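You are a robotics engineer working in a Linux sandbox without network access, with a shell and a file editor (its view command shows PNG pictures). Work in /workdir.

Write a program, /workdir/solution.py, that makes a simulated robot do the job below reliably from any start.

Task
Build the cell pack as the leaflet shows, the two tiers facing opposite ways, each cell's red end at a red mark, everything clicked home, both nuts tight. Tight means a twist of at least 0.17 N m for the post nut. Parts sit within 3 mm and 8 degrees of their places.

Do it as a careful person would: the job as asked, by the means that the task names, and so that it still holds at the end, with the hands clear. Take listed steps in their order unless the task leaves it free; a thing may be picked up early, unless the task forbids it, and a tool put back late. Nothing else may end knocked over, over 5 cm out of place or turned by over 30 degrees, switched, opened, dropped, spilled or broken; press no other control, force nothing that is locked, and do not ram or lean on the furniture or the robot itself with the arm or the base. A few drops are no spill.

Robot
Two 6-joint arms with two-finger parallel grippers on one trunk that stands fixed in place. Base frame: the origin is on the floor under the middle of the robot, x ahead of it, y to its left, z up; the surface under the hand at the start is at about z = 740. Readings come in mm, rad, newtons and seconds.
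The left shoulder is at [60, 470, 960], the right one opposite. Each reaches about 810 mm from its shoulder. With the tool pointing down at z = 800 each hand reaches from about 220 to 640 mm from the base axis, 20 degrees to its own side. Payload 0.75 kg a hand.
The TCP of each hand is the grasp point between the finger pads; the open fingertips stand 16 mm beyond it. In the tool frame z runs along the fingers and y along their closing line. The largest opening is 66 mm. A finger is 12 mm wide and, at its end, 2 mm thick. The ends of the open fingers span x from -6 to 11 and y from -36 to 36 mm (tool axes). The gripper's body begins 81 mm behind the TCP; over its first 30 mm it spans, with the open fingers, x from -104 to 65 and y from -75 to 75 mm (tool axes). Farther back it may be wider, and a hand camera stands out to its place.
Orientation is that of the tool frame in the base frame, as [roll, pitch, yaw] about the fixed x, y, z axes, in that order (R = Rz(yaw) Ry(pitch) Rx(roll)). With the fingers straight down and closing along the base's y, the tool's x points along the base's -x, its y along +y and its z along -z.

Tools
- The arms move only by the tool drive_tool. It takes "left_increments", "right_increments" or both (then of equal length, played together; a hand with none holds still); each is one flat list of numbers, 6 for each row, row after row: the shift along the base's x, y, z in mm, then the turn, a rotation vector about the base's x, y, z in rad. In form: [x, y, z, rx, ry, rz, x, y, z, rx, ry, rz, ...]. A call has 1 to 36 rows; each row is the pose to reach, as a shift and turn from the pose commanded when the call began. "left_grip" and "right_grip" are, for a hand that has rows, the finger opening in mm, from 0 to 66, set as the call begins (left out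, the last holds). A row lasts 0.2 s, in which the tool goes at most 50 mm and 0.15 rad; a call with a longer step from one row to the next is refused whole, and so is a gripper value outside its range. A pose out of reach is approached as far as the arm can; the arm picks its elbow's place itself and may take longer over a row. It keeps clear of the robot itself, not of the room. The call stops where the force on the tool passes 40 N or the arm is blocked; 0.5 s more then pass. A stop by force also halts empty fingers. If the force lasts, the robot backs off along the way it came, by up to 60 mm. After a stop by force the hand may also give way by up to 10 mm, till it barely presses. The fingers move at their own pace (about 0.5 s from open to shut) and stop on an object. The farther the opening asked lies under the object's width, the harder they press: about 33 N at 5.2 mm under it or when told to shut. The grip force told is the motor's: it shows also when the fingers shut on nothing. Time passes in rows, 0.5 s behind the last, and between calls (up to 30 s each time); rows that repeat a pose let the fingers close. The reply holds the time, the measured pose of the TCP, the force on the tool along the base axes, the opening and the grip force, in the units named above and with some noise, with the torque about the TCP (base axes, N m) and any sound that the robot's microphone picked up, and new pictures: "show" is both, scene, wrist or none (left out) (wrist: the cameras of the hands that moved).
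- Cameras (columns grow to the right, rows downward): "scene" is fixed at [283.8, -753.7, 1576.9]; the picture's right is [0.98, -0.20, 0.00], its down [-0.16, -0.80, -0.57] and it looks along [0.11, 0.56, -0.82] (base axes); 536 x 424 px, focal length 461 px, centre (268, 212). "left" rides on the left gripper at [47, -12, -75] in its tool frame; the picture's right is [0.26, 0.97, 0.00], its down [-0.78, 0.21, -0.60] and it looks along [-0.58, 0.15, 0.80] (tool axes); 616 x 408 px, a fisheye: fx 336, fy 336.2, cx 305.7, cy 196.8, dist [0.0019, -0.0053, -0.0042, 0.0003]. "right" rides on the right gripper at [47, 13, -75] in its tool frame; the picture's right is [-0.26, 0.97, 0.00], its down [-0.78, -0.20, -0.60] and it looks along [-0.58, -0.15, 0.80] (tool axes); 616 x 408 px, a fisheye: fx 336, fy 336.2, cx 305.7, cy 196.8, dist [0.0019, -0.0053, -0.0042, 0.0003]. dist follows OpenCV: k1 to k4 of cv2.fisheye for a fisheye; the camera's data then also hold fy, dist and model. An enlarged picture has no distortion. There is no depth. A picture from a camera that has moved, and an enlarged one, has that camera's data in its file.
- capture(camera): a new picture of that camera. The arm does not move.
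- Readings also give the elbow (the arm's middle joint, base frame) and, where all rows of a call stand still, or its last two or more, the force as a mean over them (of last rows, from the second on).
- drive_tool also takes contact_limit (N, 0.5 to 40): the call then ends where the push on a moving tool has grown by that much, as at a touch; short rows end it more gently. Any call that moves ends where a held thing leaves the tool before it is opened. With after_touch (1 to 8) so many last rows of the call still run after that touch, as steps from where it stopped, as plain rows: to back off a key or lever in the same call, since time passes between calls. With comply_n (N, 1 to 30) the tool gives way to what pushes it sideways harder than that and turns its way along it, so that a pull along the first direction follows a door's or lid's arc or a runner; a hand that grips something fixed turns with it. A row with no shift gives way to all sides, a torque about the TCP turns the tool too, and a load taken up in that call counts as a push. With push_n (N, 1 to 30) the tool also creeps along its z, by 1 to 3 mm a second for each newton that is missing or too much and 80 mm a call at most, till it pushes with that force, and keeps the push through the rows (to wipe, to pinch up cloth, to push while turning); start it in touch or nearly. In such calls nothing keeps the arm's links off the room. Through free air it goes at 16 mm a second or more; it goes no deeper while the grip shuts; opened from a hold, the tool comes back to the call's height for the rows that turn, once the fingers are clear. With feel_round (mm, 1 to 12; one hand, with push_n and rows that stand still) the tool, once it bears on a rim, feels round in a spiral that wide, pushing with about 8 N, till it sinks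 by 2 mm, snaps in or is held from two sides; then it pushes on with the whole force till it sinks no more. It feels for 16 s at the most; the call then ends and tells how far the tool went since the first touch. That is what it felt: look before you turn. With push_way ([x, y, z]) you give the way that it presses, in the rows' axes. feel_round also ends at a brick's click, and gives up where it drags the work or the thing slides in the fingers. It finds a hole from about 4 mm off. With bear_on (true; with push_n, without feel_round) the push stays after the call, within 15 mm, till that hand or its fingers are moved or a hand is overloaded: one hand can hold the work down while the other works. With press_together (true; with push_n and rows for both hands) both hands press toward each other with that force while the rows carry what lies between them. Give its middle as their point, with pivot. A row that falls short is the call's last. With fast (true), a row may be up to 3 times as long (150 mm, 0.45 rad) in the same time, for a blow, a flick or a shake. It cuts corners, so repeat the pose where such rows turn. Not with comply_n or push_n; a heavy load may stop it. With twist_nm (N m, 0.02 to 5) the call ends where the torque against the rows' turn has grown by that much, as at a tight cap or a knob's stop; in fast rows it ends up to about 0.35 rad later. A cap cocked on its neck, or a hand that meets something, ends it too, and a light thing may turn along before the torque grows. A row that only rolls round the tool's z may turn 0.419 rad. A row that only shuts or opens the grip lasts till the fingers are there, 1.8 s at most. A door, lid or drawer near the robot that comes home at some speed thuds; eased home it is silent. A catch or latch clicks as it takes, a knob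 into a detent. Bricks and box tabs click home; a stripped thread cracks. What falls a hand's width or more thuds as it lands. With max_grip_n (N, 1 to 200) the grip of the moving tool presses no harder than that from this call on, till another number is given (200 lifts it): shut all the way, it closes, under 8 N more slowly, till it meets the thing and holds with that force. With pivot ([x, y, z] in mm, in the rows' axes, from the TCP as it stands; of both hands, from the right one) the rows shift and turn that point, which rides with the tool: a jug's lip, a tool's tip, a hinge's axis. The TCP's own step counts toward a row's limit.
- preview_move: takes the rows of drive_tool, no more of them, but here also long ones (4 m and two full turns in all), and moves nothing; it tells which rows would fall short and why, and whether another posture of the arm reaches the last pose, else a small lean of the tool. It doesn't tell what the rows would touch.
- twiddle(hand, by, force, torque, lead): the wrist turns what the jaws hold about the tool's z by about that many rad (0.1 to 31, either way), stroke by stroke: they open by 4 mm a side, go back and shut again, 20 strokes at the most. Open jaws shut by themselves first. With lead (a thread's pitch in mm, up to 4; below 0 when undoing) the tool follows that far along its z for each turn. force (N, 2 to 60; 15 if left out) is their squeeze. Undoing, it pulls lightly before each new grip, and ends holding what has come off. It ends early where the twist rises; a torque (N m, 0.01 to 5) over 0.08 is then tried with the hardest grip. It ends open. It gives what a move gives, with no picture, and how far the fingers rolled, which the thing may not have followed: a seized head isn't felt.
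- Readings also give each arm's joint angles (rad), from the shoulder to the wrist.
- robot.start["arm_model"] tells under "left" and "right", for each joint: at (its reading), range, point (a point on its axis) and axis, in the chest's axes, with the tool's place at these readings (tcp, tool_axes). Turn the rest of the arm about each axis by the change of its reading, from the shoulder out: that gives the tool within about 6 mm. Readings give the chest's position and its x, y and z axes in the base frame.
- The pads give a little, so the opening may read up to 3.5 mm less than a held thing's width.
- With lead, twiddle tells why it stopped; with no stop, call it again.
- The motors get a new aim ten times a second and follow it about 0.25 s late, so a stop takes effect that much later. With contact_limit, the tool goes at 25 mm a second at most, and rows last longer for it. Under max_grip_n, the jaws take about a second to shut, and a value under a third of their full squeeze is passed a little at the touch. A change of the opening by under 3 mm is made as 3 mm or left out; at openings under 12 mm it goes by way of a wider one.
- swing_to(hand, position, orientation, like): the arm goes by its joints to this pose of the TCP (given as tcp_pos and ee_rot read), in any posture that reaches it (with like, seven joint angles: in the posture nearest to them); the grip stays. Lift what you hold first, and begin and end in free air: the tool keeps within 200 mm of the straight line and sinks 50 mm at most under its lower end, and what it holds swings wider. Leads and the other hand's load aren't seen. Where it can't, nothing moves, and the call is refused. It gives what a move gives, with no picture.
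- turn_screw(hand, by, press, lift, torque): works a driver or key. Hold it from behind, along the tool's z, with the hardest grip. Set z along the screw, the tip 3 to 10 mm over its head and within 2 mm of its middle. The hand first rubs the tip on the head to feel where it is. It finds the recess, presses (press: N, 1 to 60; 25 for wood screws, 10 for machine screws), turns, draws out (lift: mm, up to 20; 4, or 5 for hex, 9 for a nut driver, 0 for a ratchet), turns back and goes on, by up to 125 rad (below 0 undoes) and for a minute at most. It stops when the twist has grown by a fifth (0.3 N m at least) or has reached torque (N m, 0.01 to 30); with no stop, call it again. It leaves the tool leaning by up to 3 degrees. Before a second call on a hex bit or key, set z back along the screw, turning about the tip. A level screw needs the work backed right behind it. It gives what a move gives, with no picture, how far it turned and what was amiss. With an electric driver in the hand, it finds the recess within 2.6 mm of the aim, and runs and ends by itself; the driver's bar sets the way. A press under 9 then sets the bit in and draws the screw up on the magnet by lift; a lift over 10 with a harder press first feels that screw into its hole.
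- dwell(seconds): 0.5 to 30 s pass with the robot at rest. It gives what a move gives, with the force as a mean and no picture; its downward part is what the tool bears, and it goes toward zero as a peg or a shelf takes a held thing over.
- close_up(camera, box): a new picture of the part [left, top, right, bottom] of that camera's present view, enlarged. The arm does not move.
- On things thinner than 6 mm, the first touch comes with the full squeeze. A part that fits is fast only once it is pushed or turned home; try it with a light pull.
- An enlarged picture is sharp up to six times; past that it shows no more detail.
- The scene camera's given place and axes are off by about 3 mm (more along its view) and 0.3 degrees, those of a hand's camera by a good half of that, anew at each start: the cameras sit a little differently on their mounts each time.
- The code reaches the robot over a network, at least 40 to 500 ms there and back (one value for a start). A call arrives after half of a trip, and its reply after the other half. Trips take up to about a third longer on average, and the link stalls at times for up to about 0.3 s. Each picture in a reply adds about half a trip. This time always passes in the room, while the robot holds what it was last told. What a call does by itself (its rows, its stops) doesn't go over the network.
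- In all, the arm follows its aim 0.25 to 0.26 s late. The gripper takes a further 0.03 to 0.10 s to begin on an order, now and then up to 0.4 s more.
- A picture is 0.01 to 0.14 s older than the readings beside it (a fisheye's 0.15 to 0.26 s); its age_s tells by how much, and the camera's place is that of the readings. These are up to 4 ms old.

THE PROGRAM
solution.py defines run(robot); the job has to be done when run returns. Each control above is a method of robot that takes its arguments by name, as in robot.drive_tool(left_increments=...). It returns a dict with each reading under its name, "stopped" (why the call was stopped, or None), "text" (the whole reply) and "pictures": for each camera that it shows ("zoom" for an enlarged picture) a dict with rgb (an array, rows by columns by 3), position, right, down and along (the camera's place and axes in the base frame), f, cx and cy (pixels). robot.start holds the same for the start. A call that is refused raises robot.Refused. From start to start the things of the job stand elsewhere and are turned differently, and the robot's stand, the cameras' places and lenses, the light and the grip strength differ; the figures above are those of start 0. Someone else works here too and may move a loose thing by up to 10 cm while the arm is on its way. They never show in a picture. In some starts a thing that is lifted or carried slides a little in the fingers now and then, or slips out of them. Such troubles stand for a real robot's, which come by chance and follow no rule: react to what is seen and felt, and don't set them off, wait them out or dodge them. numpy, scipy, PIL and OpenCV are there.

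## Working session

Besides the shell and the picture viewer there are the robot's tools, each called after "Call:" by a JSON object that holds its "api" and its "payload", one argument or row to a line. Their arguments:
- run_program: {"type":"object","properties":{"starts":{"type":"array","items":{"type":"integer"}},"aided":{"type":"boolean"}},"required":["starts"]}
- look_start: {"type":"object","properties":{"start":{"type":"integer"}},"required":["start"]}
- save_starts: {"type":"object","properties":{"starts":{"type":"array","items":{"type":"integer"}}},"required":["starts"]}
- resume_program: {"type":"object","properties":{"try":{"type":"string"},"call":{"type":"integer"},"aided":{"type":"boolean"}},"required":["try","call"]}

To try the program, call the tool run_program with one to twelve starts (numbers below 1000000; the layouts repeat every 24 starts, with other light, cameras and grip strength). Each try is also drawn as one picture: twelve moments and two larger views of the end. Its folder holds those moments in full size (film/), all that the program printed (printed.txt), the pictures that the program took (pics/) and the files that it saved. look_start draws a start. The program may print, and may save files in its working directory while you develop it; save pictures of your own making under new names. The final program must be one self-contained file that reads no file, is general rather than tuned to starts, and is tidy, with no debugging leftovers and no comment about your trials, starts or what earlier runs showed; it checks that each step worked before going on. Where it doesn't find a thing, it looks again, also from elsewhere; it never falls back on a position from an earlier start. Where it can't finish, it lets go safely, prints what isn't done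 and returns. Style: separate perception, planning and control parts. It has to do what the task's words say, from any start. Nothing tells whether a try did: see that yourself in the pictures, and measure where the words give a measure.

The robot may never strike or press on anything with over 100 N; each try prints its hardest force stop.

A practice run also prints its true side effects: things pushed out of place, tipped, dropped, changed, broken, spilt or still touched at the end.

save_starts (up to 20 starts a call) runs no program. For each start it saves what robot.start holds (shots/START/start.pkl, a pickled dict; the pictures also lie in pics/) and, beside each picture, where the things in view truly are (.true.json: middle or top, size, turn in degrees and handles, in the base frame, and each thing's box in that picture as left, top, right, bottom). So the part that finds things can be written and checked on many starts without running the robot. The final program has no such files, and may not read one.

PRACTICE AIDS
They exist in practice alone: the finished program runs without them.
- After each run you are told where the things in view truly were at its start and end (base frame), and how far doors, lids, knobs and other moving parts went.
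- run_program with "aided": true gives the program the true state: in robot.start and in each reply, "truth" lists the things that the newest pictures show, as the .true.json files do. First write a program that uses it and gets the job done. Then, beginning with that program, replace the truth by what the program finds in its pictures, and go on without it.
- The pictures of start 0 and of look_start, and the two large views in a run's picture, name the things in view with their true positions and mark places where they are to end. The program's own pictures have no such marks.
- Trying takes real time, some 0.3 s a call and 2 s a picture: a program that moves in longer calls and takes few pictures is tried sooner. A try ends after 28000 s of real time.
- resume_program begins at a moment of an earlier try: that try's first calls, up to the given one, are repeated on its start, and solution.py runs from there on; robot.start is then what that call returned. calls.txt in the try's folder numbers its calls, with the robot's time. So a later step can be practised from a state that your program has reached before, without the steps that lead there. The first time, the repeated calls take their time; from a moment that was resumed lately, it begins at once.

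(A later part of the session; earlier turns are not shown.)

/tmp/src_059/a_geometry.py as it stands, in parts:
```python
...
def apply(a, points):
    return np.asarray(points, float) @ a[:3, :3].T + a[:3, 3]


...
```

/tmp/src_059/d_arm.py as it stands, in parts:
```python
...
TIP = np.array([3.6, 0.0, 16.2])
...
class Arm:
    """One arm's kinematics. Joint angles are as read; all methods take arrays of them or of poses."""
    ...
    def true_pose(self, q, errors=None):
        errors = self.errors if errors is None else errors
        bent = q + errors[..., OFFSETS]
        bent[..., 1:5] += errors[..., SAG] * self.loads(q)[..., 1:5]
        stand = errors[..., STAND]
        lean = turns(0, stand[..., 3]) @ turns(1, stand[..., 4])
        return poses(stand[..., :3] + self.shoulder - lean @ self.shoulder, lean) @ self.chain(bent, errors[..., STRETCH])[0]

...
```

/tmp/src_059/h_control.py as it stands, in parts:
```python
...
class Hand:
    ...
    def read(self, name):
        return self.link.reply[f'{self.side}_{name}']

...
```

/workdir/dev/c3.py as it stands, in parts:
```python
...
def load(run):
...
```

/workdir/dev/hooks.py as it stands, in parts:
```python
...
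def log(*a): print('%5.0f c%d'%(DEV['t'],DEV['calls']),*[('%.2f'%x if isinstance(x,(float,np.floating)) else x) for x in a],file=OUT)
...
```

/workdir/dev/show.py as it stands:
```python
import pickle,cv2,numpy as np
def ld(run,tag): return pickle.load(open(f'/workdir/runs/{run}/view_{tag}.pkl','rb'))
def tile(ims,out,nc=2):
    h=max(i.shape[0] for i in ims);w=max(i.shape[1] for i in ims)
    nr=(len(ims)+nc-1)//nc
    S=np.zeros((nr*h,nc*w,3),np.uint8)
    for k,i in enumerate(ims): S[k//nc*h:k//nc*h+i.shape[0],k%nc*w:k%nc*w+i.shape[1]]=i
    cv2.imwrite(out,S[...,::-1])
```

```bash
cd /workdir; cat dev/tr.py; cat dev/hooks.py | head -90; ls runs/059_start136 | head -20
```

```text
exec(open('/workdir/dev/lib.py').read())
run=sorted(glob.glob(f'/workdir/runs/{sys.argv[1]}*'))[0];D=pickle.load(open(run+'/dev.pkl','rb'))
A={}
for s,(e,g) in D['arms'].items(): A[s]=Arm(s,g);A[s].errors=e
a,b=int(sys.argv[2]),int(sys.argv[3])
for c,s,aim,q,F,held,aims in D['trace']:
    if a<=c<=b:
        T=A[s].true_pose(q);print(c,s[0],'tip',apply(T,TIP).round(1),'z',T[:3,2],'y',T[:3,1],'F',F[:3].round(0),held,len(aims))
        if len(sys.argv)>4: print(np.array([np.r_[apply(A[s].true_pose(x-DROOP*A[s].loads(x)),TIP),A[s].true_pose(x)[:3,2]] for x in aims[:8]]))
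import pickle,time,traceback,sys
np.set_printoptions(precision=2,suppress=True,linewidth=200)
OUT=open('log.txt','w',buffering=1);PICS=[];DEV={'calls':0,'t':0}
def log(*a): print('%5.0f c%d'%(DEV['t'],DEV['calls']),*[('%.2f'%x if isinstance(x,(float,np.floating)) else x) for x in a],file=OUT)
def hook(owner,name):
    def deco(f):
        old=getattr(owner,name);setattr(owner,name,lambda *a,**k:f(old,*a,**k))
    return deco
def six(a,b): return between(a,b)*[1,1,1,57.3,57.3,57.3]
@hook(Link,'call')
def _(old,self,tool,**k):
    self.reply['stopped']=None;r=old(self,tool,**k);DEV['calls']+=1;DEV['t']=r['t']
    if r['stopped']: log('STOPPED',tool,r['stopped'][:110])
    return r
@hook(Hand,'picture')
def _(old,self):
    c=DEV['calls'];p=keep(old,self)
    if DEV['calls']>c+1: log('  unsteady',DEV['calls']-c)
    return p
@hook(Hand,'close_up')
def _(old,*a): return keep(old,*a)
def keep(old,self,*a,**k):
    p=old(self,*a,**k);p.number=DEV['calls']
    d={k:v for k,v in p.__dict__.items() if k not in('screens','_channels','arm','rgb')};d.update(png=cv2.imencode('.png',p.rgb)[1],side=self.side,errors=self.arm.errors.copy(),given=self.arm.given_mount.copy())
    if 'W' in DEV: d['world']=[(t.kind.name,t.place.copy(),t.seat and t.seat.name) for t in DEV['W'].world.things]
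    PICS.append(d);return p
@hook(Finder,'sight')
def _(old,self,picture,thing,*a,**k):
    b=thing.place;r=old(self,picture,thing,*a,**k);f=DEV.get('fit')
    log('sight',picture.arm.side[0],thing.kind.name,'FAIL' if r is None else '%.2f %d innov %s'%(f.share,f.count,six(b,f.place)));return r
@hook(Finder,'fit_level')
def _(old,*a,**k): DEV['fit']=old(*a,**k);return DEV['fit']
def dump(w):
    pickle.dump(dict(trace=TRACE,pics=PICS,arms={s:(h.arm.errors,h.arm.given_mount) for s,h in w.hands.items()},world=[(t.kind.name,t.place,t.seat and t.seat.name) for t in w.world.things]),open('dev.pkl','wb'))

import base64,zlib
KINDS={k.name:k for k in (MAT,BASE,HOLDER,DECK,CELL,NUT,YELLOW_FUSE,GREEN_FUSE,PLUG,COVER)}
SEATS={s.name:s for s in LEAFLET}
def desc(t): return '%s(%.0f %.0f %.0f y%.0f e%.0f)'%(t.kind.name[:4],*t.middle,heading(t.place[:,0 if t.kind in(CELL,NUT,BASE,HOLDER,DECK,MAT) else 1])/DEG,t.evidence)
CKS={}
def checkpoint(job,name):
    w=job.worker;T=w.world.things
    d=dict(calls=DEV['calls'],reply={k:np.array(v).tolist() for k,v in w.link.reply.items() if k not in('pictures','truth','arm_model','text')},parked=[h.side for h in w.parked],
      things=[(t.kind.name,{**t.__dict__,'kind':None,'seat':t.seat and t.seat.name,'landmark':None}) for t in T],
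      hands={s:dict({k:v for k,v in h.__dict__.items() if k not in('link','arm','lens','held','plan','lost')},held=h.held and T.index(h.held),arm=(h.arm.given_mount,h.arm.errors),lens={**h.lens.__dict__,'rgb':None}) for s,h in w.hands.items()})
    CKS[name]=d;pickle.dump(CKS,open('ck.pkl','wb'));log('== checkpoint',name)
def restore(robot):
    d=pickle.loads(base64.b64decode(RESUME));w=Worker.__new__(Worker);w.link=Link(robot);w.link.reply={**d['reply'],**w.link.reply};w.world=World();w.world.unseen=[];w.hands={}
    for n,t in d['things']: x=w.world.add(KINDS[n],None);x.__dict__.update(t,kind=KINDS[n],seat=t['seat'] and SEATS[t['seat']])
    for s,v in d['hands'].items():
        h=w.hands[s]=Hand.__new__(Hand);h.__dict__.update(v,sure=True,plan=None,lost=[],link=w.link,arm=Arm(s,v['arm'][0]),lens=Picture.__new__(Picture),held=v['held'] and w.world.things[v['held']]);h.arm.errors=v['arm'][1];h.lens.__dict__.update(v['lens'])
    w.arms=[h.arm for h in w.hands.values()];w.finder=Finder(w.world,w.arms);w.parked={w.hands[s] for s in d['parked']};DEV['calls']=d['calls']
    j=Job.__new__(Job);j.worker,j.world,j.arms=w,w.world,[h.arm for h in w.hands.values()];w.sweeps=0;return j
def tilt(t): return np.arccos(np.clip(-t[2,2],-1,1))/DEG
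@hook(Link,'call')
def _(old,self,tool,**k):
    r=old(self,tool,**k);x=[l for l in r.get('text','').split('\n') if l and not l.startswith(('t:','left','right','chest','stops so','stopped in'))]
    if x and tool!='close_up' and 'show' not in k: log('  text',x)
    return r
@hook(Worker,'approach')
def _(old,self,thing,plan):
    b=thing.place;log('approach',plan.arm.side[0],desc(thing),'cost',plan.cost,'tilts %.0f %.0f'%(tilt(b@plan.pick_twin@plan.grasp),tilt(plan.goal@plan.put_twin@plan.grasp)),'w',plan.width,plan.opening,'to',plan.seat.name if plan.seat else plan.goal[:3,3])
    r=old(self,thing,plan);log('  seen',six(b,thing.place),'ok' if r is not None else 'REPLAN');return r
@hook(Worker,'grasp')
def _(old,self,hand,thing,plan,tool):
    try: old(self,hand,thing,plan,tool)
    finally: log('  grasp miss',six(tool,hand.tool),'gap',hand.gap,hand.read('grip_force'))
@hook(Finder,'fit_held')
def _(old,self,p,thing,*a):
    f=old(self,p,thing,*a);R=np.kron(np.eye(2),p.tool[:3,:3].T);log('  held',f.share,f.count,R@six(thing.place,f.place));return f
@hook(Finder,'track_pack')
def _(old,self,p,*a):
    b=self.world.the(BASE).place;r=old(self,p,*a);n=self.world.the(BASE).place;log('  pack',r,six(b,n),n[:3,3]);return r
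@hook(Hand,'align')
def _(old,self,goal,pts,*a):
    c=DEV['calls'];b=self.miss(self.on_arc(goal,pts),pts)[0];r=old(self,goal,pts,*a);log('  align %.2f -> %.2f in %d, above %.1f'%(b,r,DEV['calls']-c,self.miss(goal,pts)[1]));return r
@hook(Hand,'sink')
def _(old,self,depth,pts):
    b=self.tool;r=old(self,depth,pts);log('  sink',depth,apply(self.tool,pts).mean(0)-apply(b,pts).mean(0),'F',self.read('force'));return r
@hook(Hand,'press')
def _(old,self,goal,pt,forces,*a):
    b=self.tool;c=DEV['calls'];old(self,goal,pt,forces,*a);log('  press',forces[min(DEV['calls']-c-2,len(forces)-1)],apply(self.tool,pt)-apply(goal,pt),'from',apply(b,pt)-apply(goal,pt),'tilt%.0f'%tilt(goal),TRACE[-2][4][:3].round())
@hook(Worker,'release')
def _(old,self,hand,*a):
    t=hand.held;old(self,hand,*a);log('  released',desc(t),'in pack',six(np.eye(4),inv(self.world.the(BASE).place)@t.place),'gap',hand.gap)
def truth(w,*names):
    T=w.link.reply.get('truth',[]);b=[t for t in T if t['name']=='pack base']
    return ['%s %s y%s t%s z%s'%(t['name'][-6:],t['centre'][:2],t['yaw'],t['tilt'],t['foot_top_z']) for t in T if 'cell' not in t['name'][-6:] and (not b or np.linalg.norm(np.subtract(t['centre'],b[0]['centre']))<115)]
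@hook(Finder,'open_side')
def _(old,*a): r=old(*a);log('  open side',r);return r
calls.txt
ck.pkl
dev.pkl
film
film.png
log.txt
pics
printed.txt
solution.py
```

```bash
cd /workdir; cat src/b_parts.py
```

```text
# =====================================================================================
# The parts. The pack's frame has its origin under the middle between the posts, x away
# from the robot, y along the posts' line and z up.
# =====================================================================================

WHITE, RED, YELLOW, GREEN = (230, 230, 230), (210, 40, 40), (230, 190, 30), (40, 160, 70)
TEAL, BRASS, STEEL, SLATE = (30, 160, 170), (190, 140, 30), (170, 170, 170), (75, 78, 92)
DARK, BLACK, GROUND, FINGER = (45, 45, 50), (15, 15, 15), (150, 150, 150), (1, 2, 3)
MAT_BLUE, WOOD, SMOKE = (145, 155, 180), (215, 200, 160), (105, 120, 145)
IS_RED, IS_GOLD, IS_GREEN, IS_TEAL = range(4)
TINT_OF = {RED: IS_RED, YELLOW: IS_GOLD, BRASS: IS_GOLD, GREEN: IS_GREEN, TEAL: IS_TEAL}

MAT_Z, TABLE_Z, RISER = 750.0, 740.0, 8.0
ROW_PITCH, MAT_SPAN, TABLE_SPAN = 270.0, ((-206.5, 118.5), (-399.5, 399.5)), ((-272, 400), (-750, 750))
BAYS = (-73.5, -46.5, -19.5, 19.5, 46.5, 73.5)
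PLATE, TIER, BAY_FLOOR = 7.2, 22.7, 2.9
PLATE_SPAN = (-55.6, 49.6), (-117.6, 117.6)
POST_Y, POST_TOP = 99.0, 65.0
CELL_RADIUS, CELL_LENGTH = 9.15, 65.0
DECK_TOP, BLOCK_TOP, SOCKET_TOP = 5.0, 18.9, 16.0
SOCKET_AT, SLOT_Y = (-28.0, -56.0), 19.0
NUT_TOP, BLADE, NOSE = 17.0, 11.5, 9.1
FUSE_SIZE, PLUG_SIZE, COVER_SIZE = (8.9, 28.8, 21.3), (9.9, 16.8, 19.8), (20.0, 80.0, 40.2)


def mark(xs, ys, z, colour):
    return box(xs, ys, (z, z + 0.05), colour)


def tray_shape(z):
    """One tier of bays with its red marks at +x."""
    top, floor = z + TIER, z + BAY_FLOOR
    solids = [box((-44, 44), (-87, 87), (z, floor), WHITE), box((-34, 34), (-4.9, 4.9), (z, top - 0.3), WHITE)]
    for side in (-1, 1):
        wall = ((44, z), (44, top), (34.8, top), (32.9, top - 3.1), (32.9, z))
        solids.append(Solid([(side * x, y, h) for x, h in wall for y in (-87, 87)], WHITE))
        solids.append(box((-16, 16), (side * 87, side * 111), (z, top), WHITE))
    divider = ((9.6, z), (9.6, z + 11.9), (11.6, z + 14.5), (13.5, z + 14.5), (13.5, z))
    for y in BAYS:
        solids += [Solid([(x, y + side * d, h) for d, h in divider for x in (-32.9, 32.9)], WHITE) for side in (-1, 1)]
        solids += [mark((35.5, 43.4), around(y, 22), top, RED), box((44, 44.05), around(y, 22), (z + 7.6, z + 20.8), RED),
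                   mark(around(20, 15), around(y, 4), floor, RED), mark(around(20, 4), around(y, 15), floor, RED)]
    return solids


def deck_shape():
    solids = [box((-44, 44), (-110.5, 110.5), (0, DECK_TOP), SLATE), box((-8, 8), (-38, 38), (DECK_TOP, BLOCK_TOP), DARK),
              mark((-24, -15), (-31, -7), DECK_TOP, GREEN), mark((-24, -15), (7, 31), DECK_TOP, YELLOW),
              box((16.1, 40), (-70, 70), (DECK_TOP, 6.4), GREEN),
              box(around(SOCKET_AT[0], 12.1), around(SOCKET_AT[1], 19.1), (DECK_TOP, SOCKET_TOP), YELLOW)]
    solids += [box(around(27.5, 10.8), around(y, 9.9), (6.4, 8.5), DARK) for y in (-55, -40, -10, 25, 40, 55)]
    for side in (-1, 1):
        solids.append(rod((0, side * 98.7, 0), 2, 4.1, (DECK_TOP, DECK_TOP + 0.05), BLACK))
        solids.append(mark(around(0, 5.7), around(side * SLOT_Y, 27.7), BLOCK_TOP, BLACK))
    return solids


def base_shape():
    posts = [rod((0, side * POST_Y, 0), 2, 2.85, (PLATE, POST_TOP), STEEL, 12) for side in (-1, 1)]
    return tray_shape(PLATE) + posts + [box(*PLATE_SPAN, (0, PLATE - 0.3), DARK), box((-55.3, -45.7), (42.4, 69.8), (PLATE - 0.3, 18.6), YELLOW)]


def holder_shape():
    return tray_shape(0) + [rod((0, side * POST_Y, 0), 2, 3.9, (TIER, TIER + 0.05), BLACK) for side in (-1, 1)]


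def pegs(length, height):
    return [box(around(x, length), around(side * (166 + 19 * k), 2.8), (0, height), DARK)
            for x in (-125.2, -173.5) for side in (-1, 1) for k in range(12)]


def mat_shape():
    """The mat with its pegs and stands, and the table under it."""
    solids = [box(*MAT_SPAN, (TABLE_Z - MAT_Z, 0), MAT_BLUE), box(*TABLE_SPAN, (-40, TABLE_Z - MAT_Z), WOOD)]
    solids += pegs(7.8, 3.7)
    stands = ((-15.5, 12.5, 19.5, 10), (42, 9.6, 32.5, 13), (100.5, 9.6, 32.5, 13))
    return solids + [box(around(-173, thick), around(y, wide), (0, high), DARK) for y, thick, wide, high in stands]


def with_tints(solids, wanted):
    return [solid for solid in solids if TINT_OF.get(solid.colour) in wanted]


def block(size, colour, bevel=0.0):
    return box(around(0, size[0]), around(0, size[1]), (0, size[2]), colour, bevel)


def fuse_shape(colour):
    return [block(FUSE_SIZE, colour, 0.5)] + [box((-0.5, 0.5), (side * 4.5, side * 12.5), (-BLADE, 0), STEEL) for side in (-1, 1)]


def cover_shape():
    points = block(np.add(COVER_SIZE, (0, 0, 1)), SMOKE, 1.0).points - EZ
    return [Solid(points[points[:, 2] > -0.5], SMOKE)]


class Grip:
    """A place to hold a part by. The fingers come down the frame's z, close along its y and reach `depths` below it.

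    The point `centre` of the pads (along the tool's x) goes to one of the `spots` on the frame's x. A poor hold has a `flaw`.
    """

    def __init__(self, frame, width, depths, spots=(0,), centre=3.6, flaw=0.0):
        self.frame, self.width, self.depths, self.spots, self.centre, self.flaw = frame, width, depths, spots, centre, flaw


def block_grips(size, axes=(0, 1, 2), prongs=0.0):
    """Grips on a block from each of its sides, closing along some of its axes; those along z take in the prongs under it."""
    size, grips = np.array(size), []
    for up in np.vstack([np.eye(3), -np.eye(3)]):
        for across in (np.eye(3)[axis] for axis in axes if not up[axis]):
            along, extra = np.cross(across, up), prongs * across[2]
            height, length = np.abs(up) @ size, np.abs(along) @ size
            depth, spots = min(height / 2 - 0.7, 6.0), np.linspace(-1, 1, 3 if length < 30 else 5) * (length / 2 - 7)
            frame = pose(EZ * (size[2] - extra) / 2 + up * max(height / 2 - 9, 0), np.stack([along, across, up], 1))
            grips.append(Grip(frame, across @ size + extra, (depth, depth - 3), spots, flaw=3.0 * (extra > 0)))
    return grips


class Kind:
    """A sort of part: its shape, its grips, its first solids' tints, the turns in which it rests and those that leave it the same."""

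    def __init__(self, name, shape, grips=(), tints=(), rests=((0, 0, 0),), twins=((0, 0, 0),), squeeze=200.0, convincing=0.7):
        self.name, self.shape, self.grips, self.tints, self.squeeze, self.convincing = name, shape, grips, tints, squeeze, convincing
        self.skin = skin(shape, 4.0) if grips else None
        self.cores = [solid.middle + 0.7 * (skin([solid], solid.radius / 4) - solid.middle) for solid in shape[:len(tints)]]
        self.twins = np.array([spin(turn) for turn in twins])
        self.rests = [self.resting(spin(turn)) for turn in rests]
        self.overturned = pose(EZ * shape[0].points[:, 2].max(), rot(UPSIDE_DOWN))

    def resting(self, turned):
        """The pose in which the part, so turned, lies centred on the level z = 0."""
        points = apply(turned, np.vstack([solid.points for solid in self.shape]))
        middle = (points.min(0) + points.max(0)) / 2
        return shift(-middle[0], -middle[1], -points[:, 2].min()) @ turned


QUARTER = np.pi / 2
UPRIGHT, ON_FACE, ON_END, UPSIDE_DOWN = (0, 0, 0), (0, QUARTER, 0), (QUARTER, 0, 0), (0, np.pi, 0)
EITHER_WAY = ((0, 0, 0), (0, 0, np.pi))

MAT = Kind('mat', mat_shape())
BASE = Kind('base', base_shape(), [Grip(shift(z=PLATE + TIER - 3.8), 9.8, (3.3,), (-12, -6, 0, 6, 12))])
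HOLDER = Kind('upper holder', holder_shape(), [Grip(flat(x, y, TIER - 9, QUARTER), 11.0, (7.0, 3.0), (-1.5, 0, 1.5))
                                             for x in (-38.5, 38.5) for y in BAYS[2:4]])
DECK = Kind('fuse deck', deck_shape(), [Grip(flat(0, 0, BLOCK_TOP - 7, QUARTER), 16.0, (5.0,), (-8, 0, 8))])
CELL = Kind('cell', [rod((0, 0, 0), 0, CELL_RADIUS, (-32.4, 16.1), TEAL), rod((0, 0, 0), 0, CELL_RADIUS, (16.1, 31.1), RED)],
            [Grip(np.eye(4), 2 * CELL_RADIUS, (4.0,), (-16, -8, 0, 8, 16))], (IS_TEAL, IS_RED),
            twins=[EX * angle * DEG for angle in (0, -5, 5, -10, 10, -20, 20, -32, 32)])
NUT = Kind('nut', [rod((0, 0, 0), 2, 11.15, (8, NUT_TOP), BRASS), rod((0, 0, 0), 2, 6.8, (0, 8), BRASS),
                   rod((0, 0, 0), 2, 3.28, (NUT_TOP, NUT_TOP + 0.05), BLACK)],
           [Grip(shift(z=12.5), 22.5, (9.0,), centre=2.0), Grip(pose(EZ * 12.5, rot(ON_FACE)), 22.5, (7.0,)),
            Grip(pose(EZ * 12.5, rot(UPSIDE_DOWN)), 22.5, (3.3,))], (IS_GOLD,), (UPRIGHT, (0, 70 * DEG, 0), ON_FACE, UPSIDE_DOWN),
           [EZ * angle * DEG for angle in range(0, 360, 10)], convincing=0.45)
YELLOW_FUSE, GREEN_FUSE = (Kind(name, fuse_shape(colour), block_grips(FUSE_SIZE, prongs=BLADE), (tint,), (ON_FACE, ON_END), EITHER_WAY)
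                           for name, colour, tint in (('yellow fuse', YELLOW, IS_GOLD), ('green fuse', GREEN, IS_GREEN)))
PLUG = Kind('plug', [block(PLUG_SIZE, RED, 0.9), box(around(0, 5.6), around(0, 12.85), (-NOSE, 0), YELLOW, 0.2)],
            block_grips(PLUG_SIZE, prongs=NOSE), (IS_RED, IS_GOLD), (ON_FACE, ON_END), EITHER_WAY)
COVER = Kind('cover', cover_shape(), block_grips(COVER_SIZE, (0, 2)), (), (ON_FACE, UPRIGHT, UPSIDE_DOWN, ON_END), EITHER_WAY, 15.0, 0.6)

LARGE, FUSES, PRONGED = (BASE, HOLDER, DECK), (YELLOW_FUSE, GREEN_FUSE), (YELLOW_FUSE, GREEN_FUSE, PLUG)
STOCK = {CELL: 12, NUT: 2, YELLOW_FUSE: 1, GREEN_FUSE: 1, PLUG: 1, COVER: 1}

# Room to leave for the leaflet behind the mat, the cloth beside it and the pegs on it.
SURROUNDINGS = [box((135, 400), (-235, 235), (-10, 350), WHITE), box((-40, 400), (-800, -425), (-10, 60), DARK)] + pegs(12, 6.5)
# The robot's own stand, which it keeps its hands clear of.
STAND_SHAPE = [box((100, 180), (-600, 600), (700, 850), DARK), box((100, 158), (-600, 600), (700, 950), DARK)]
# A part that stops this far above its seat's mouth is held up by something else.
BLOCKED = 9.0


class Seat:
    """A part's `home` in the pack, with heights above that: at `entry` its `guides` meet the pack, `bite` lower they are surely
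    in, and at `give` it comes to rest, let go from `drop` higher. It is pressed with `forces` while held, and after that on its `top`.
    `perches` are the poses, from its home, in which it may stay with one end up on the seat's rim.
    """

    def __init__(self, name, kind, home, guides, entry, top, forces=(), bite=3.0, give=0.0, drop=0.0):
        self.name, self.kind, self.home, self.guides = name, kind, home, np.array(guides, float)
        self.entry, self.top, self.forces, self.bite, self.give, self.drop = entry, top, forces, bite, give, drop
        self.clicks = kind not in (HOLDER, DECK, NUT)
        self.shape = moved(kind.shape, home)
        self.perches = [shift(0, 2 * side, entry / 2) @ spin(EX * -side * 10 * DEG) for side in (-1, 1) if kind is COVER]

    def admits(self, offsets):
        """Whether a part is in, with its guides so far off their homes. A nut is once it is down and centred on its post."""
        aside, heights = np.linalg.norm(offsets[:, :2], axis=1).max(), offsets[:, 2]
        if self.kind is NUT:
            return 2 < heights[0] and (heights[0] < self.entry + 0.3 if aside < 1.4 else aside < 2.2 and heights[0] < self.entry - 1)
        if self.kind is CELL:
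            return aside < 10 and heights.min() > -6 and heights.mean() < self.entry - self.bite
        return aside < 5 and heights.min() > -6 and heights.max() < self.entry - self.bite

    def overturned(self, heights):
        """Whether a part that has stopped at these heights without a click is upside down: a cover then lands on the fuses,
        and a fuse on the block, without meeting its contacts.
        """
        return heights.min() > self.entry + BLOCKED if self.kind is COVER else self.kind in FUSES and heights.max() < 2.8


def cell_seats(tier, z, yaw):
    return [Seat(f'{tier} cell {k + 1}', CELL, flat(0, BAYS[k], z + BAY_FLOOR + CELL_RADIUS, yaw), [(-32, 0, 0), (32, 0, 0)],
                 20.0, 8.2, bite=2.0, give=10.5, drop=2.5) for k in (5, 4, 0, 1, 2, 3)]


HOLDER_Z, DECK_Z = PLATE + TIER, PLATE + 2 * TIER
HOLES, RISING = [(0, -POST_Y, 0), (0, POST_Y, 0)], (6, 11, 16, 21, 26)
HOLDER_SEAT = Seat('upper holder', HOLDER, flat(0, 0, HOLDER_Z, np.pi), HOLES, POST_TOP - HOLDER_Z, TIER, (6,))
DECK_SEAT = Seat('fuse deck', DECK, shift(z=DECK_Z), HOLES, POST_TOP - DECK_Z, BLOCK_TOP, (6,))
NUT_SEATS = [Seat(f'{side} nut', NUT, shift(0, y, DECK_Z + DECK_TOP), [(0, 0, 0)], POST_TOP - DECK_Z - DECK_TOP, NUT_TOP, bite=0.8)
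             for side, y in (('left', POST_Y), ('right', -POST_Y))]
FUSE_SEATS = [Seat(kind.name, kind, shift(0, y, DECK_Z + BLOCK_TOP), [(0, -8, -BLADE), (0, 8, -BLADE)], BLADE, FUSE_SIZE[2], RISING)
              for kind, y in ((YELLOW_FUSE, SLOT_Y), (GREEN_FUSE, -SLOT_Y))]
COVER_SEAT = Seat('cover', COVER, shift(z=DECK_Z + DECK_TOP), [(0, -38, 0), (0, 38, 0)], BLOCK_TOP - DECK_TOP, COVER_SIZE[2], bite=6.0)
PLUG_SEAT = Seat('plug', PLUG, shift(*SOCKET_AT, DECK_Z + SOCKET_TOP), [(0, -5, -NOSE), (0, 5, -NOSE)], NOSE, PLUG_SIZE[2], RISING)
LEAFLET = [*cell_seats('lower', PLATE, 0), HOLDER_SEAT, *cell_seats('upper', HOLDER_Z, np.pi), DECK_SEAT, *NUT_SEATS, *FUSE_SEATS, COVER_SEAT, PLUG_SEAT]
```

```bash
cd /workdir; sed -n 90,200p dev/hooks.py; cat dev/x6.py; cat dev/build.py; cat dev/stopg.py; python3 dev/tr.py 059_start136 784 792 x | cut -c1-200
```

```text
def _(old,*a): r=old(*a);log('  open side',r);return r
@hook(Finder,'measure')
def _(old,self,p,t): f=old(self,p,t);log('  measure',t.kind.name,f.share,f.count,six(t.place,f.place));return f
def weigh(hand):
    q0=hand.q;band=STICKING+LOADED_FRICTION*hand.arm.loads(q0);b=q0+DROOP*hand.arm.loads(q0);out=[]
    for s in (1,-1,1,-1):
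        amp=(band+0.03)*s*np.array([1,-1,1,1,1,1])
        hand.command(list(np.linspace(hand.aim,b+amp,8)[1:])+[b+amp]*2);q=hand.q
        out.append(hand.aim-q-DROOP*hand.arm.loads(q))
    out=np.array(out);pt=apply(hand.load,hand.held.kind.shape[0].middle) if hand.held else TIP
    log('  weigh',hand.held and hand.held.kind.name,'mid',out.mean(0)*1000,'half',(out[::2].mean(0)-out[1::2].mean(0))*500,'per N',hand.arm.rates(q0,[pt])[0,:,2]/STIFFNESS)
    hand.follow([q0])
TRACE=[]
@hook(Hand,'command')
def _(old,self,*a,**k):
    r=old(self,*a,**k);TRACE.append((DEV['calls'],self.side,self.aim.copy(),self.q,np.r_[self.read('force'),self.read('wrist_torque')],self.held and self.held.kind.name,np.array(a[0])));return r
@hook(Finder,'fit_seated')
def _(old,self,p,t,*a): f,at=old(self,p,t,*a);log('  seated',t.kind.name,f.share,f.count,six(np.eye(4),at));return f,at
@hook(Worker,'enter')
def _(old,self,hand,seat,offset,feeling):
    r=old(self,hand,seat,offset,feeling);log('  enter',seat.name,offset,r[:,2],'aside %.1f'%np.linalg.norm(r[:,:2],axis=1).max(),'' if seat.admits(r) else '!!');return r
@hook(Worker,'shove')
def _(old,self,t): d=desc(t);r=old(self,t);log('!! shoved',d,r,*[desc(x) for x in self.world.loose(t.kind)][-2:]);return r
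_plan_shove=plan_shove
def plan_shove(*a):
    p=_plan_shove(*a)
    if p: log('!! shove',p.arm.side[0],p.step,'gap',p.gap,'tilt%.0f'%tilt(p.tool),apply(p.tool,TIP))
    return p
@hook(Worker,'tighten')
def _(old,*a): r=old(*a);log('  twist',r,'idle',a[-1]);return r
@hook(Failed,'__init__')
def _(old,self,m): old(self,m);log('FAILED',m)
for _n in ('clarify','look_for','relocate'):
    hook(Worker,_n)(lambda old,self,t,n=_n:(log('!!',n,desc(t)),old(self,t))[1])
@hook(Worker,'survey')
def _(old,self,*a): log('!! survey 0',a[0]);r=old(self,*a);log('  surveyed',len(r),len(self.world.things));return r
@hook(Finder,'search_cover')
def _(old,*a): r=old(*a);log('  covers',['%.2f(%.0f %.0f %.0f)'%(s,*apply(p,COVER.shape[0].middle)) for s,p in r[:4]]);return r
@hook(Hand,'let_go')
def _(old,self): log('  let go',self.held.kind.name,self.gap);return old(self)
@hook(Hand,'feel')
def _(old,self): b=self.tool;old(self);log('  !feel',six(b,self.tool))
@hook(Worker,'deepen_hold')
def _(old,self,hand):
    b=apply(inv(hand.load),TIP);old(self,hand);log('  !deepened',b,'->',apply(inv(hand.load),TIP),'gap',hand.gap)
SKIP=STOP=None
def run(robot):
    j=restore(robot) if RESUME else Job(robot);w=DEV['W']=j.worker
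    steps=[('looked',j.look_around),('near',j.draw_base_near)]+[(s.name,lambda s=s:j.fill(s)) for s in LEAFLET if s.kind is not SKIP]+[('away',j.withdraw)]
    if RESUME: steps=steps[[n for n,f in steps].index(RESUME_AT)+1:]
    try:
        for n,f in steps:
            if not j.persist(f,j.recover,6): j.persist(j.withdraw,j.free_hands,4);raise Failed(n)
            checkpoint(j,n)
            if n==STOP: break
            if n=='looked': log(*[desc(t) for t in w.world.things])
        print('built')
    except Failed as e: print('gave up at',n)
    except Exception: log(traceback.format_exc());print('crash',traceback.format_exc()[-300:])
    finally: dump(w)
import sys,glob,pickle,base64
parts=[open(f).read() for f in sorted(glob.glob('/workdir/src/*.py'))]
ck=[a for a in sys.argv[1:] if '@' in a]
parts+=['\n\n'+open(f).read() for f in sys.argv[1:] if f not in ck]
if len(sys.argv)>1: parts.append('\nRESUME=RESUME_AT=None\n')
if ck:
    run,name=ck[0].split('@');run=sorted(glob.glob(f'/workdir/runs/{run}*'))[0];d=pickle.load(open(run+'/ck.pkl','rb'))[name]
    parts.append('RESUME=%r;RESUME_AT=%r\n'%(base64.b64encode(pickle.dumps(d)),name));print('resume',run.split('/')[-1],'call',d['calls'])
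open('/workdir/solution.py','w').write(''.join(parts))
STOP='green fuse'
785 l tip [521.4  99.5 815.4] z [ 0.  0. -1.] y [-0.86 -0.52 -0.  ] F [ 25. -20.  -3.] None 1
[[522.51  97.59 825.93   0.05  -0.04  -1.  ]]
786 l tip [521.4  99.5 815.6] z [ 0.  0. -1.] y [-0.86 -0.51 -0.  ] F [ 25. -21.  -1.] None 1
[[523.62  98.97 825.95   0.05  -0.04  -1.  ]]
787 l tip [521.  100.2 810.6] z [-0. -0. -1.] y [-0.86 -0.51  0.  ] F [-16.  12.   1.] None 1
[[517.92 103.6  796.35   0.01  -0.01  -1.  ]]
788 l tip [520.9 100.4 811. ] z [-0. -0. -1.] y [-0.86 -0.51  0.  ] F [-11.   9.  -4.] None 1
[[520.96  98.87 814.67   0.03  -0.02  -1.  ]]
789 l tip [522.6  98.9 818. ] z [ 0.   -0.01 -1.  ] y [-0.86 -0.51  0.  ] F [-15.  13.  -3.] None 1
[[520.96  98.87 814.67   0.03  -0.02  -1.  ]]
790 l tip [523.1  98.5 818.2] z [ 0.   -0.01 -1.  ] y [-0.86 -0.51 -0.  ] F [ 13. -10.   2.] None 1
[[521.77  99.65 813.58   0.03  -0.02  -1.  ]]
792 l tip [524.  101.4 817.2] z [ 0. -0. -1.] y [-0.31 -0.95  0.  ] F [-1.  1. -1.] None 1
[[524.39 100.87 816.97   0.03  -0.03  -1.  ]]
```

```bash
cd /workdir; cat dev/lib.py | head -40; cat > dev/nw.py <<'E'
exec(open('/workdir/dev/lib.py').read())
import re
for run in sorted(glob.glob(f'/workdir/runs/{sys.argv[1]}*')):
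    D=pickle.load(open(run+'/dev.pkl','rb'));A={}
    for s,(e,g) in D['arms'].items(): A[s]=Arm(s,g);A[s].errors=e
    L=open(run+'/log.txt').read().splitlines();out=[];stop=False
    tr={c:(s,q) for c,s,aim,q,*_ in D['trace']}
    for l in L:
        c=int(re.match(r'\s*\d+ c(\d+)',l)[1]) if re.match(r'\s*\d+ c(\d+)',l) else 0
        if 'torque grew' in l: stop=True
        if 'seated nut' in l and c-1 in tr:
            prev=[k for k in tr if k<c-1 and k-0+1 not in tr and k>c-8]
            if prev:
                s,q=tr[c-1];a=apply(A[s].true_pose(q),TIP);b=apply(A[s].true_pose(tr[prev[-1]][1]),TIP)
                out.append(('*' if stop else '')+'%.0f'%np.linalg.norm((a-b)[:2]))
            stop=False
    print(run[-8:],' '.join(out))
E
python3 dev/nw.py 059; python3 dev/nw.py 058
```

```text
import sys,glob;sys.path.insert(0,'/workdir/dev')
from show import *
for f in sorted(glob.glob('/workdir/src/*.py')): exec(compile(open(f).read(),f,'exec'))
np.set_printoptions(precision=2,suppress=True,linewidth=160)
_s=open('/workdir/dev/fitmodel.py').read();exec(_s[_s.index('def overlay'):])
def repic(d,arm=None,gap=66):
    p=Picture.__new__(Picture);p.__dict__.update(d);p._channels=None;p.screens=[(finger_shape(gap),inv(arm.mount()))] if arm else []
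    return p
def load_x1(run):
    LOG,SAVE,E,P=pickle.load(open(f'/workdir/runs/{run}/x1.pkl','rb'));A={};pics=[]
    for s in E: A[s]=Arm(s,E[s][1]);A[s].errors=E[s][0]
    for s,q,g,d in SAVE:
        if s in A: p=repic(d,A[s],g);p.camera=A[s].true_pose(p.q)@A[s].mount();pics.append(p)
    return A,pics,P
def topview(pics,frame,xs,ys,z,step):
    X,Y=np.meshgrid(np.arange(xs[1],xs[0],-step),np.arange(ys[1],ys[0],-step),indexing='ij');W=apply(frame,np.stack([X,Y,0*X+z],-1))
    out=np.zeros(X.shape+(3,),np.uint8);best=np.zeros(X.shape)
    for p in pics:
        px=p.pixels(W);d=p.camera[:3,3]-W;r=np.linalg.norm(d,axis=-1);sc=(d[...,2]/r)**4/r*p.clear(px)*p.focal[0]
        m=sc>best;out[m]=p.sample(px,p.rgb)[m];best[m]=sc[m]
    for x in range(int(np.ceil(xs[0]/50))*50,int(xs[1]),50): cv2.putText(out,str(x),(0,int((xs[1]-x)/step)+4),0,.4,(255,0,255));out[int((xs[1]-x)/step),::6]=(255,0,255)
    for y in range(int(np.ceil(ys[0]/50))*50,int(ys[1]),50): cv2.putText(out,str(y),(int((ys[1]-y)/step),10),0,.4,(255,0,255));out[::6,min(int((ys[1]-y)/step),out.shape[1]-1)]=(255,0,255)
    return out
KINDS={k.name:k for k in (MAT,BASE,HOLDER,DECK,CELL,NUT,YELLOW_FUSE,GREEN_FUSE,PLUG,COVER)}
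SEATS={s.name:s for s in LEAFLET}
def mkworld(ts):
    w=World();w.unseen=[]
    for n,p,m in ts: w.add(KINDS[n],p).seat=SEATS.get(m)
    return w
def loadrun(run,final=True):
    run=sorted(glob.glob(f'/workdir/runs/{run}*'))[0];D=pickle.load(open(run+'/dev.pkl','rb'));A={};pics=[]
    for s,(e,g) in D['arms'].items(): A[s]=Arm(s,g);A[s].errors=e
    F=[f for f in sorted(glob.glob(run+'/pics/*.png'),key=lambda f:int(f.split('/')[-1].split('_')[0])) if '/000_' not in f]
    for k,d in enumerate(D['pics']):
        p=HandPicture.__new__(HandPicture);p.__dict__.update(d);p._channels=None
        if final: p.arm=A[d['side']]
        else: p.arm=Arm(d['side'],d['given']);p.arm.errors=d['errors']
        p.rgb=cv2.imdecode(d['png'],1) if 'png' in d else cv2.imread(F[k])[...,::-1].copy()
        p.recalibrate();pics.append(p)
    return A,pics,mkworld(D['world'])
start132 6 *3 5 5 6 6 *3 1 8 *6 7 7 7 6 *4
start133 5 5 5 *2 6 5 5 *7 2 *8 6 *3 7 7 6 *6
start134 6 7 7 6 6 6 *1 0 *8 8 7 7 7 *6
start135 0 6 6 6 6 6 *1 3 7 6 6 6 7 *8
start136 4 6 *16 0 6 6 5 6 *5
start137 1 6 5 6 5 6 *0 3 7 7 8 7 7 *5
start138 5 6 6 6 6 6 *2 1 7 7 7 7 7 *7
start139 5 *7 6 5 6 7 5 *7 0 7 7 8 7 6 *7
start140 6 7 6 6 6 7 *2 4 8 7 7 7 8 *7
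start141 1 6 6 6 5 6 *1 1 7 7 8 7 8 *5
start142 5 6 5 6 6 6 *1 1 6 7 7 7 7 *7
start143 
start120 5 5 5 5 6 5 *1 1 6 6 7 7 7 *8
start121 5 5 5 6 5 6 *1 1 8 7 7 6 6 *7
start122 5 5 6 6 5 6 *3 4 6 7 7 6 7 *6
start123 3 6 6 6 6 6 *2 0 7 7 8 7 7 *8
start124 5 6 5 5 6 6 *1 4 7 7 7 7 7 *6
start125 5 7 6 6 6 7 *1 4 8 7 7 7 7 *6
start126 1 7 6 4 6 6 *1 5 7 6 7 8 6 *11
start127 
start128 5 6 5 6 4 5 *1 0 5 8 7 7 7 *9
start129 5 6 7 6 6 6 *1 0 8 7 7 7 7 *8
start130 5 *6 6 5 6 6 6 *3 1 7 7 6 7 7 *7
start131 6 5 6 5 6 5 *1 1 *2 7 6 6 7 6 *5
```

```bash
cd /workdir; cat src/d_arm.py | sed -n 1,125p; grep -n "def fit_level" -A32 src/f_find.py; grep -n "def track_pack" -A28 src/f_find.py
```

```text
# =====================================================================================
# The robot: its hands' shape, its arms' kinematics and how their readings err
# =====================================================================================

TIP = np.array([3.6, 0.0, 16.2])
WIDEST = 66.0
DOWN = np.diag([-1.0, 1.0, -1.0])
UPPER_ARM, FOREARM, HAND_LENGTH = np.array([59.55, 0.0, 300.0]), 300.0, 199.7
JOINT_LOW = np.array([-3.054, -1.815, 0.45, -3.054, 0.2, -3.054])
JOINT_HIGH = np.array([3.054, 1.221, 3.106, 3.054, 2.199, 3.054])
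WRIST_REACH = 599.3

# An arm's errors and their usual sizes: joint offsets, sag under gravity, link lengths,
# the shift and tilt of its stand, the shift and turn of its camera.
OFFSETS, SAG, STRETCH, STAND, MOUNT = slice(0, 6), slice(6, 10), slice(10, 12), slice(12, 17), slice(17, 23)
ERROR_SIZES = np.r_[[2 * DEG] * 6, [0.6 * DEG] * 4, 2, 2, 3, 3, 3, [0.5 * DEG] * 2, [1.2] * 3, [0.2 * DEG] * 3]


def finger_points(side, gap, depths):
    """The corners of a finger's sections at some distances behind its tip, in the tool's frame."""
    return np.array([(x, side * (gap / 2 + y), TIP[2] - d) for d in depths
                     for x in (8.7 + 0.19 * d, -1.4 - 0.354 * d) for y in (0.1 * d - 0.2, min(1.3 + 0.46 * d, 27))])


def fingertip_shape(gap):
    solids = [Solid(finger_points(side, gap, (0, 42)), BLACK) for side in (-1, 1)]
    for solid in solids:
        solid.edges = solid.edges[solid.edges[:, :2, 2].max(1) > 0]
    return solids


def finger_shape(gap):
    """What the fingers hide from the hand's camera."""
    return [Solid(points, FINGER, traced=False) for side in (-1, 1)
            for points in (finger_points(side, gap, (0, 56, 85)),
                           corners((0, 32), side * (gap / 2 + np.array([5, 28])), (-46, -80)))]


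@lru_cache(maxsize=None)
def hand_cloud(narrow, wide):
    """Points on the fingertips at two openings, on the fingers' shanks, and on the hand's body."""
    tips = skin([Solid(finger_points(side, gap, (0, 18)), FINGER) for side in (-1, 1) for gap in {narrow, wide}], 2.0)
    shanks = skin(finger_shape(wide), 6.0)
    body = [box((-40, 40), (-75, 75), (-81, -130), FINGER), box((25, 66), (-30, 30), (-68, -110), FINGER),
            box((-104, -30), (-35, 35), (-85, -140), FINGER), box((-45, 45), (-45, 45), (-130, -230), FINGER)]
    return tips, shanks[shanks[:, 2] < TIP[2] - 18], skin(body, 20.0)


def turns(axis, angles):
    """Rotation matrices about one of the axes (0, 1 or 2), for an array of angles."""
    out = np.zeros(np.shape(angles) + (3, 3))
    a, b = (axis + 1) % 3, (axis + 2) % 3
    out[..., axis, axis] = 1
    out[..., a, a] = out[..., b, b] = np.cos(angles)
    out[..., b, a] = np.sin(angles)
    out[..., a, b] = -out[..., b, a]
    return out


def poses(places, rotations):
    out = np.zeros(np.broadcast_shapes(np.shape(places)[:-1], np.shape(rotations)[:-2]) + (4, 4))
    out[..., :3, :3], out[..., :3, 3], out[..., 3, 3] = rotations, places, 1
    return out


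class Arm:
    """One arm's kinematics. Joint angles are as read; all methods take arrays of them or of poses."""

    def __init__(self, side, given_mount):
        self.side, self.sign, self.given_mount = side, 1 if side == 'left' else -1, given_mount
        self.shoulder = np.array([60.0, 470.0 * self.sign, 960.0])
        self.errors = np.zeros(len(ERROR_SIZES))

    def chain(self, q, stretch=np.zeros(2)):
        """The tool's pose, and a point on each joint's axis and that axis."""
        swivel = turns(2, q[..., 0])
        upper, fore = swivel @ turns(1, q[..., 1]), swivel @ turns(1, q[..., 1] + q[..., 2])
        twisted = fore @ turns(2, q[..., 3])
        tool = twisted @ turns(1, q[..., 4]) @ turns(2, q[..., 5])
        elbow = self.shoulder + upper @ UPPER_ARM + upper[..., 2] * stretch[..., :1]
        wrist = elbow + fore[..., 2] * (FOREARM + stretch[..., 1:])
        shoulder = np.broadcast_to(self.shoulder, elbow.shape)
        return (poses(wrist + tool[..., 2] * HAND_LENGTH, tool),
                np.stack([shoulder, shoulder, elbow, wrist, wrist, wrist], -2),
                np.stack([swivel[..., 2], swivel[..., 1], swivel[..., 1], fore[..., 2], twisted[..., 1], tool[..., 2]], -2))

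    def read_pose(self, q):
        return self.chain(q)[0]

    def loads(self, q):
        """How hard gravity turns each joint, in units of the hand's weight at a forearm's length."""
        tool, points, axes = self.chain(q)
        masses = ((tool[..., :3, 3] - 100 * tool[..., :3, 2], 1.0, 5), (points[..., 3, :], 0.8, 2), (points[..., 2, :], 1.0, 1))
        levers = np.cross(-EZ, axes)
        return sum(weight * (levers * (at[..., None, :] - points)).sum(-1) * (np.arange(6) <= last)
                   for at, weight, last in masses) / FOREARM

    def true_pose(self, q, errors=None):
        errors = self.errors if errors is None else errors
        bent = q + errors[..., OFFSETS]
        bent[..., 1:5] += errors[..., SAG] * self.loads(q)[..., 1:5]
        stand = errors[..., STAND]
        lean = turns(0, stand[..., 3]) @ turns(1, stand[..., 4])
        return poses(stand[..., :3] + self.shoulder - lean @ self.shoulder, lean) @ self.chain(bent, errors[..., STRETCH])[0]

    def mount(self, errors=None):
        """The camera's true pose in the tool's frame."""
        off = (self.errors if errors is None else errors)[..., MOUNT]
        return self.given_mount @ poses(off[..., :3], turns(0, off[..., 3]) @ turns(1, off[..., 4]) @ turns(2, off[..., 5]))

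    def read_joints(self, tools):
        """The joint angles at which the tool reads as given; a pose beyond reach gives a straight arm."""
        wrist = tools[..., :3, 3] - HAND_LENGTH * tools[..., :3, 2] - self.shoulder
        upper, crook = np.linalg.norm(UPPER_ARM), np.arctan2(UPPER_ARM[0], UPPER_ARM[2])
        bend = np.arccos(np.clip(((wrist ** 2).sum(-1) - upper ** 2 - FOREARM ** 2) / (2 * upper * FOREARM), -1, 1))
        swivel = np.arctan2(wrist[..., 1], wrist[..., 0])
        lift = np.arctan2(np.hypot(wrist[..., 0], wrist[..., 1]), wrist[..., 2]) - crook \
            - np.arctan2(FOREARM * np.sin(bend), upper + FOREARM * np.cos(bend))
        m = turns(1, -(lift + bend + crook)) @ turns(2, -swivel) @ tools[..., :3, :3]
        return np.stack([swivel, lift, bend + crook, np.arctan2(m[..., 1, 2], m[..., 0, 2]),
                         np.arccos(np.clip(m[..., 2, 2], -1, 1)), np.arctan2(m[..., 2, 1], -m[..., 2, 0])], -1)

    def leaned(self, tools, most):
38:    def fit_level(self, picture, thing, reach=None, swing=3):
39-        """Fit one of the large level parts, where it is expected or within a reach (along x and y) and a swing (degrees) of that."""
40-        shape, others, guesses = thing.kind.shape, self.world.bodies(without=[thing]), [thing.place]
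41-        if thing.kind is BASE:
42-            shape, others = self.world.pack_shape(), self.world.bodies(without=self.world.pack())
43-        if reach is not None:
44-            top = thing.place[2, 3] + (7 if thing.kind is DECK else max(s.points[:, 2].max() for s in shape if s.radius > 80))
45-            strips = int(reach[1] / 70) + 1
46-            guesses = [search_shape(picture, shape, shift(y=reach[1] * (2 * k + 1 - strips) / strips) @ thing.place, top, (70 + swing, 125),
47-                                    (reach[0], reach[1] / strips), np.arange(-swing, swing + 1, 3) * DEG, 2.0)[1] for k in range(strips)]
48-        fits = [fit_shape([picture], shape, guess, [10, 10, 10, 0.07, 0.07, 0.07], others, 4 if reach is None else 6) for guess in guesses]
49-        best = max(fits, key=lambda fit: fit.share * min(fit.count, 100))
50-        best = fit_shape([picture], shape, best.place, [10, 10, 10, 0.07, 0.07, 0.07], others, 2)
51-        return best if best.share > 0.6 and best.count > 60 else None
52-
53-    def sight(self, picture, thing, reach=None):
54-        """Measure a large level part and improve the calibration by it. Returns its pose as this picture has it, or None."""
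55-        fit = self.fit_level(picture, thing, reach)
56-        if fit is None:
57-            return None
58-        seen = inv(picture.camera) @ fit.place
59-        if thing.landmark is None:
60-            thing.landmark = self.calibration.add_place(flat(*fit.place[:2, 3], thing.place[2, 3], heading(fit.place[:, 0])))
61-        self.calibration.add_sighting(picture.arm, picture.q, picture.camera, fit, thing.landmark)
62-        self.calibration.solve(2)
63-        for other in self.world.things:
64-            if other.landmark is not None:
65-                other.place = self.calibration.places[other.landmark]
66-        picture.recalibrate()
67-        return picture.camera @ seen
68-
69-    def ground(self, points, radius=0):
70-        """The level of the table, the mat or a large part under points: the highest within a radius, or for one below 0 the lowest."""
236:    def track_pack(self, picture, reach=4.0):
237-        """Measure where the pack stands. Returns whether it was found."""
238-        pack = self.world.pack()
239-        shape, others, place = self.world.pack_shape(), self.world.bodies(without=pack), pack[0].place
240-        fit = Fit(flat(*place[:2, 3], MAT_Z, heading(place[:, 0])))
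241-        for limit, spread in ((reach, [5, 5, 1, 0.005, 0.005, 0.03]), (1.5, [2, 2, 2, 0.01, 0.01, 0.02])):
242-            fit = fit_shape([picture], shape, fit.place, spread, others, limit)
243-        if fit.share > 0.5 and fit.count > 40:
244-            self.world.move_pack(fit.place)
245-            return True
246-        return False
247-
248-    def fit_held(self, picture, thing, pressed):
249-        """Fit the part that is between the fingers: it can only have slid and turned in their plane, and risen only if `pressed`.
250-
251-        The clear cover has so many edges that it seems to fit wherever it is tried, so it is tried only where it was.
252-        """
253-        def fitted(slid, turned, reaches=(4, 1.5)):
254-            about = shift(*apply(picture.tool, TIP))
255-            fit = Fit(shift(z=-slid) @ about @ spin(axes[:, 1] * turned) @ inv(about) @ thing.place)
256-            for reach in reaches:
257-                fit = fit_shape([picture], kind.shape, fit.place, [2, 1, 1, 0.03, 0.1, 0.03], others, reach, 5, axes)
258-            return fit
259-
260-        def merit(fit):
261-            moved_by = between(thing.place, fit.place)
262-            far = np.linalg.norm(moved_by[:3]) + 20 * np.linalg.norm(moved_by[3:])
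263-            return fit.share ** 2 * fit.count * (0.2 + self.tinted_share(picture, kind, fit.place, others)[0]) / (1 + 0.05 * far)
264-
```

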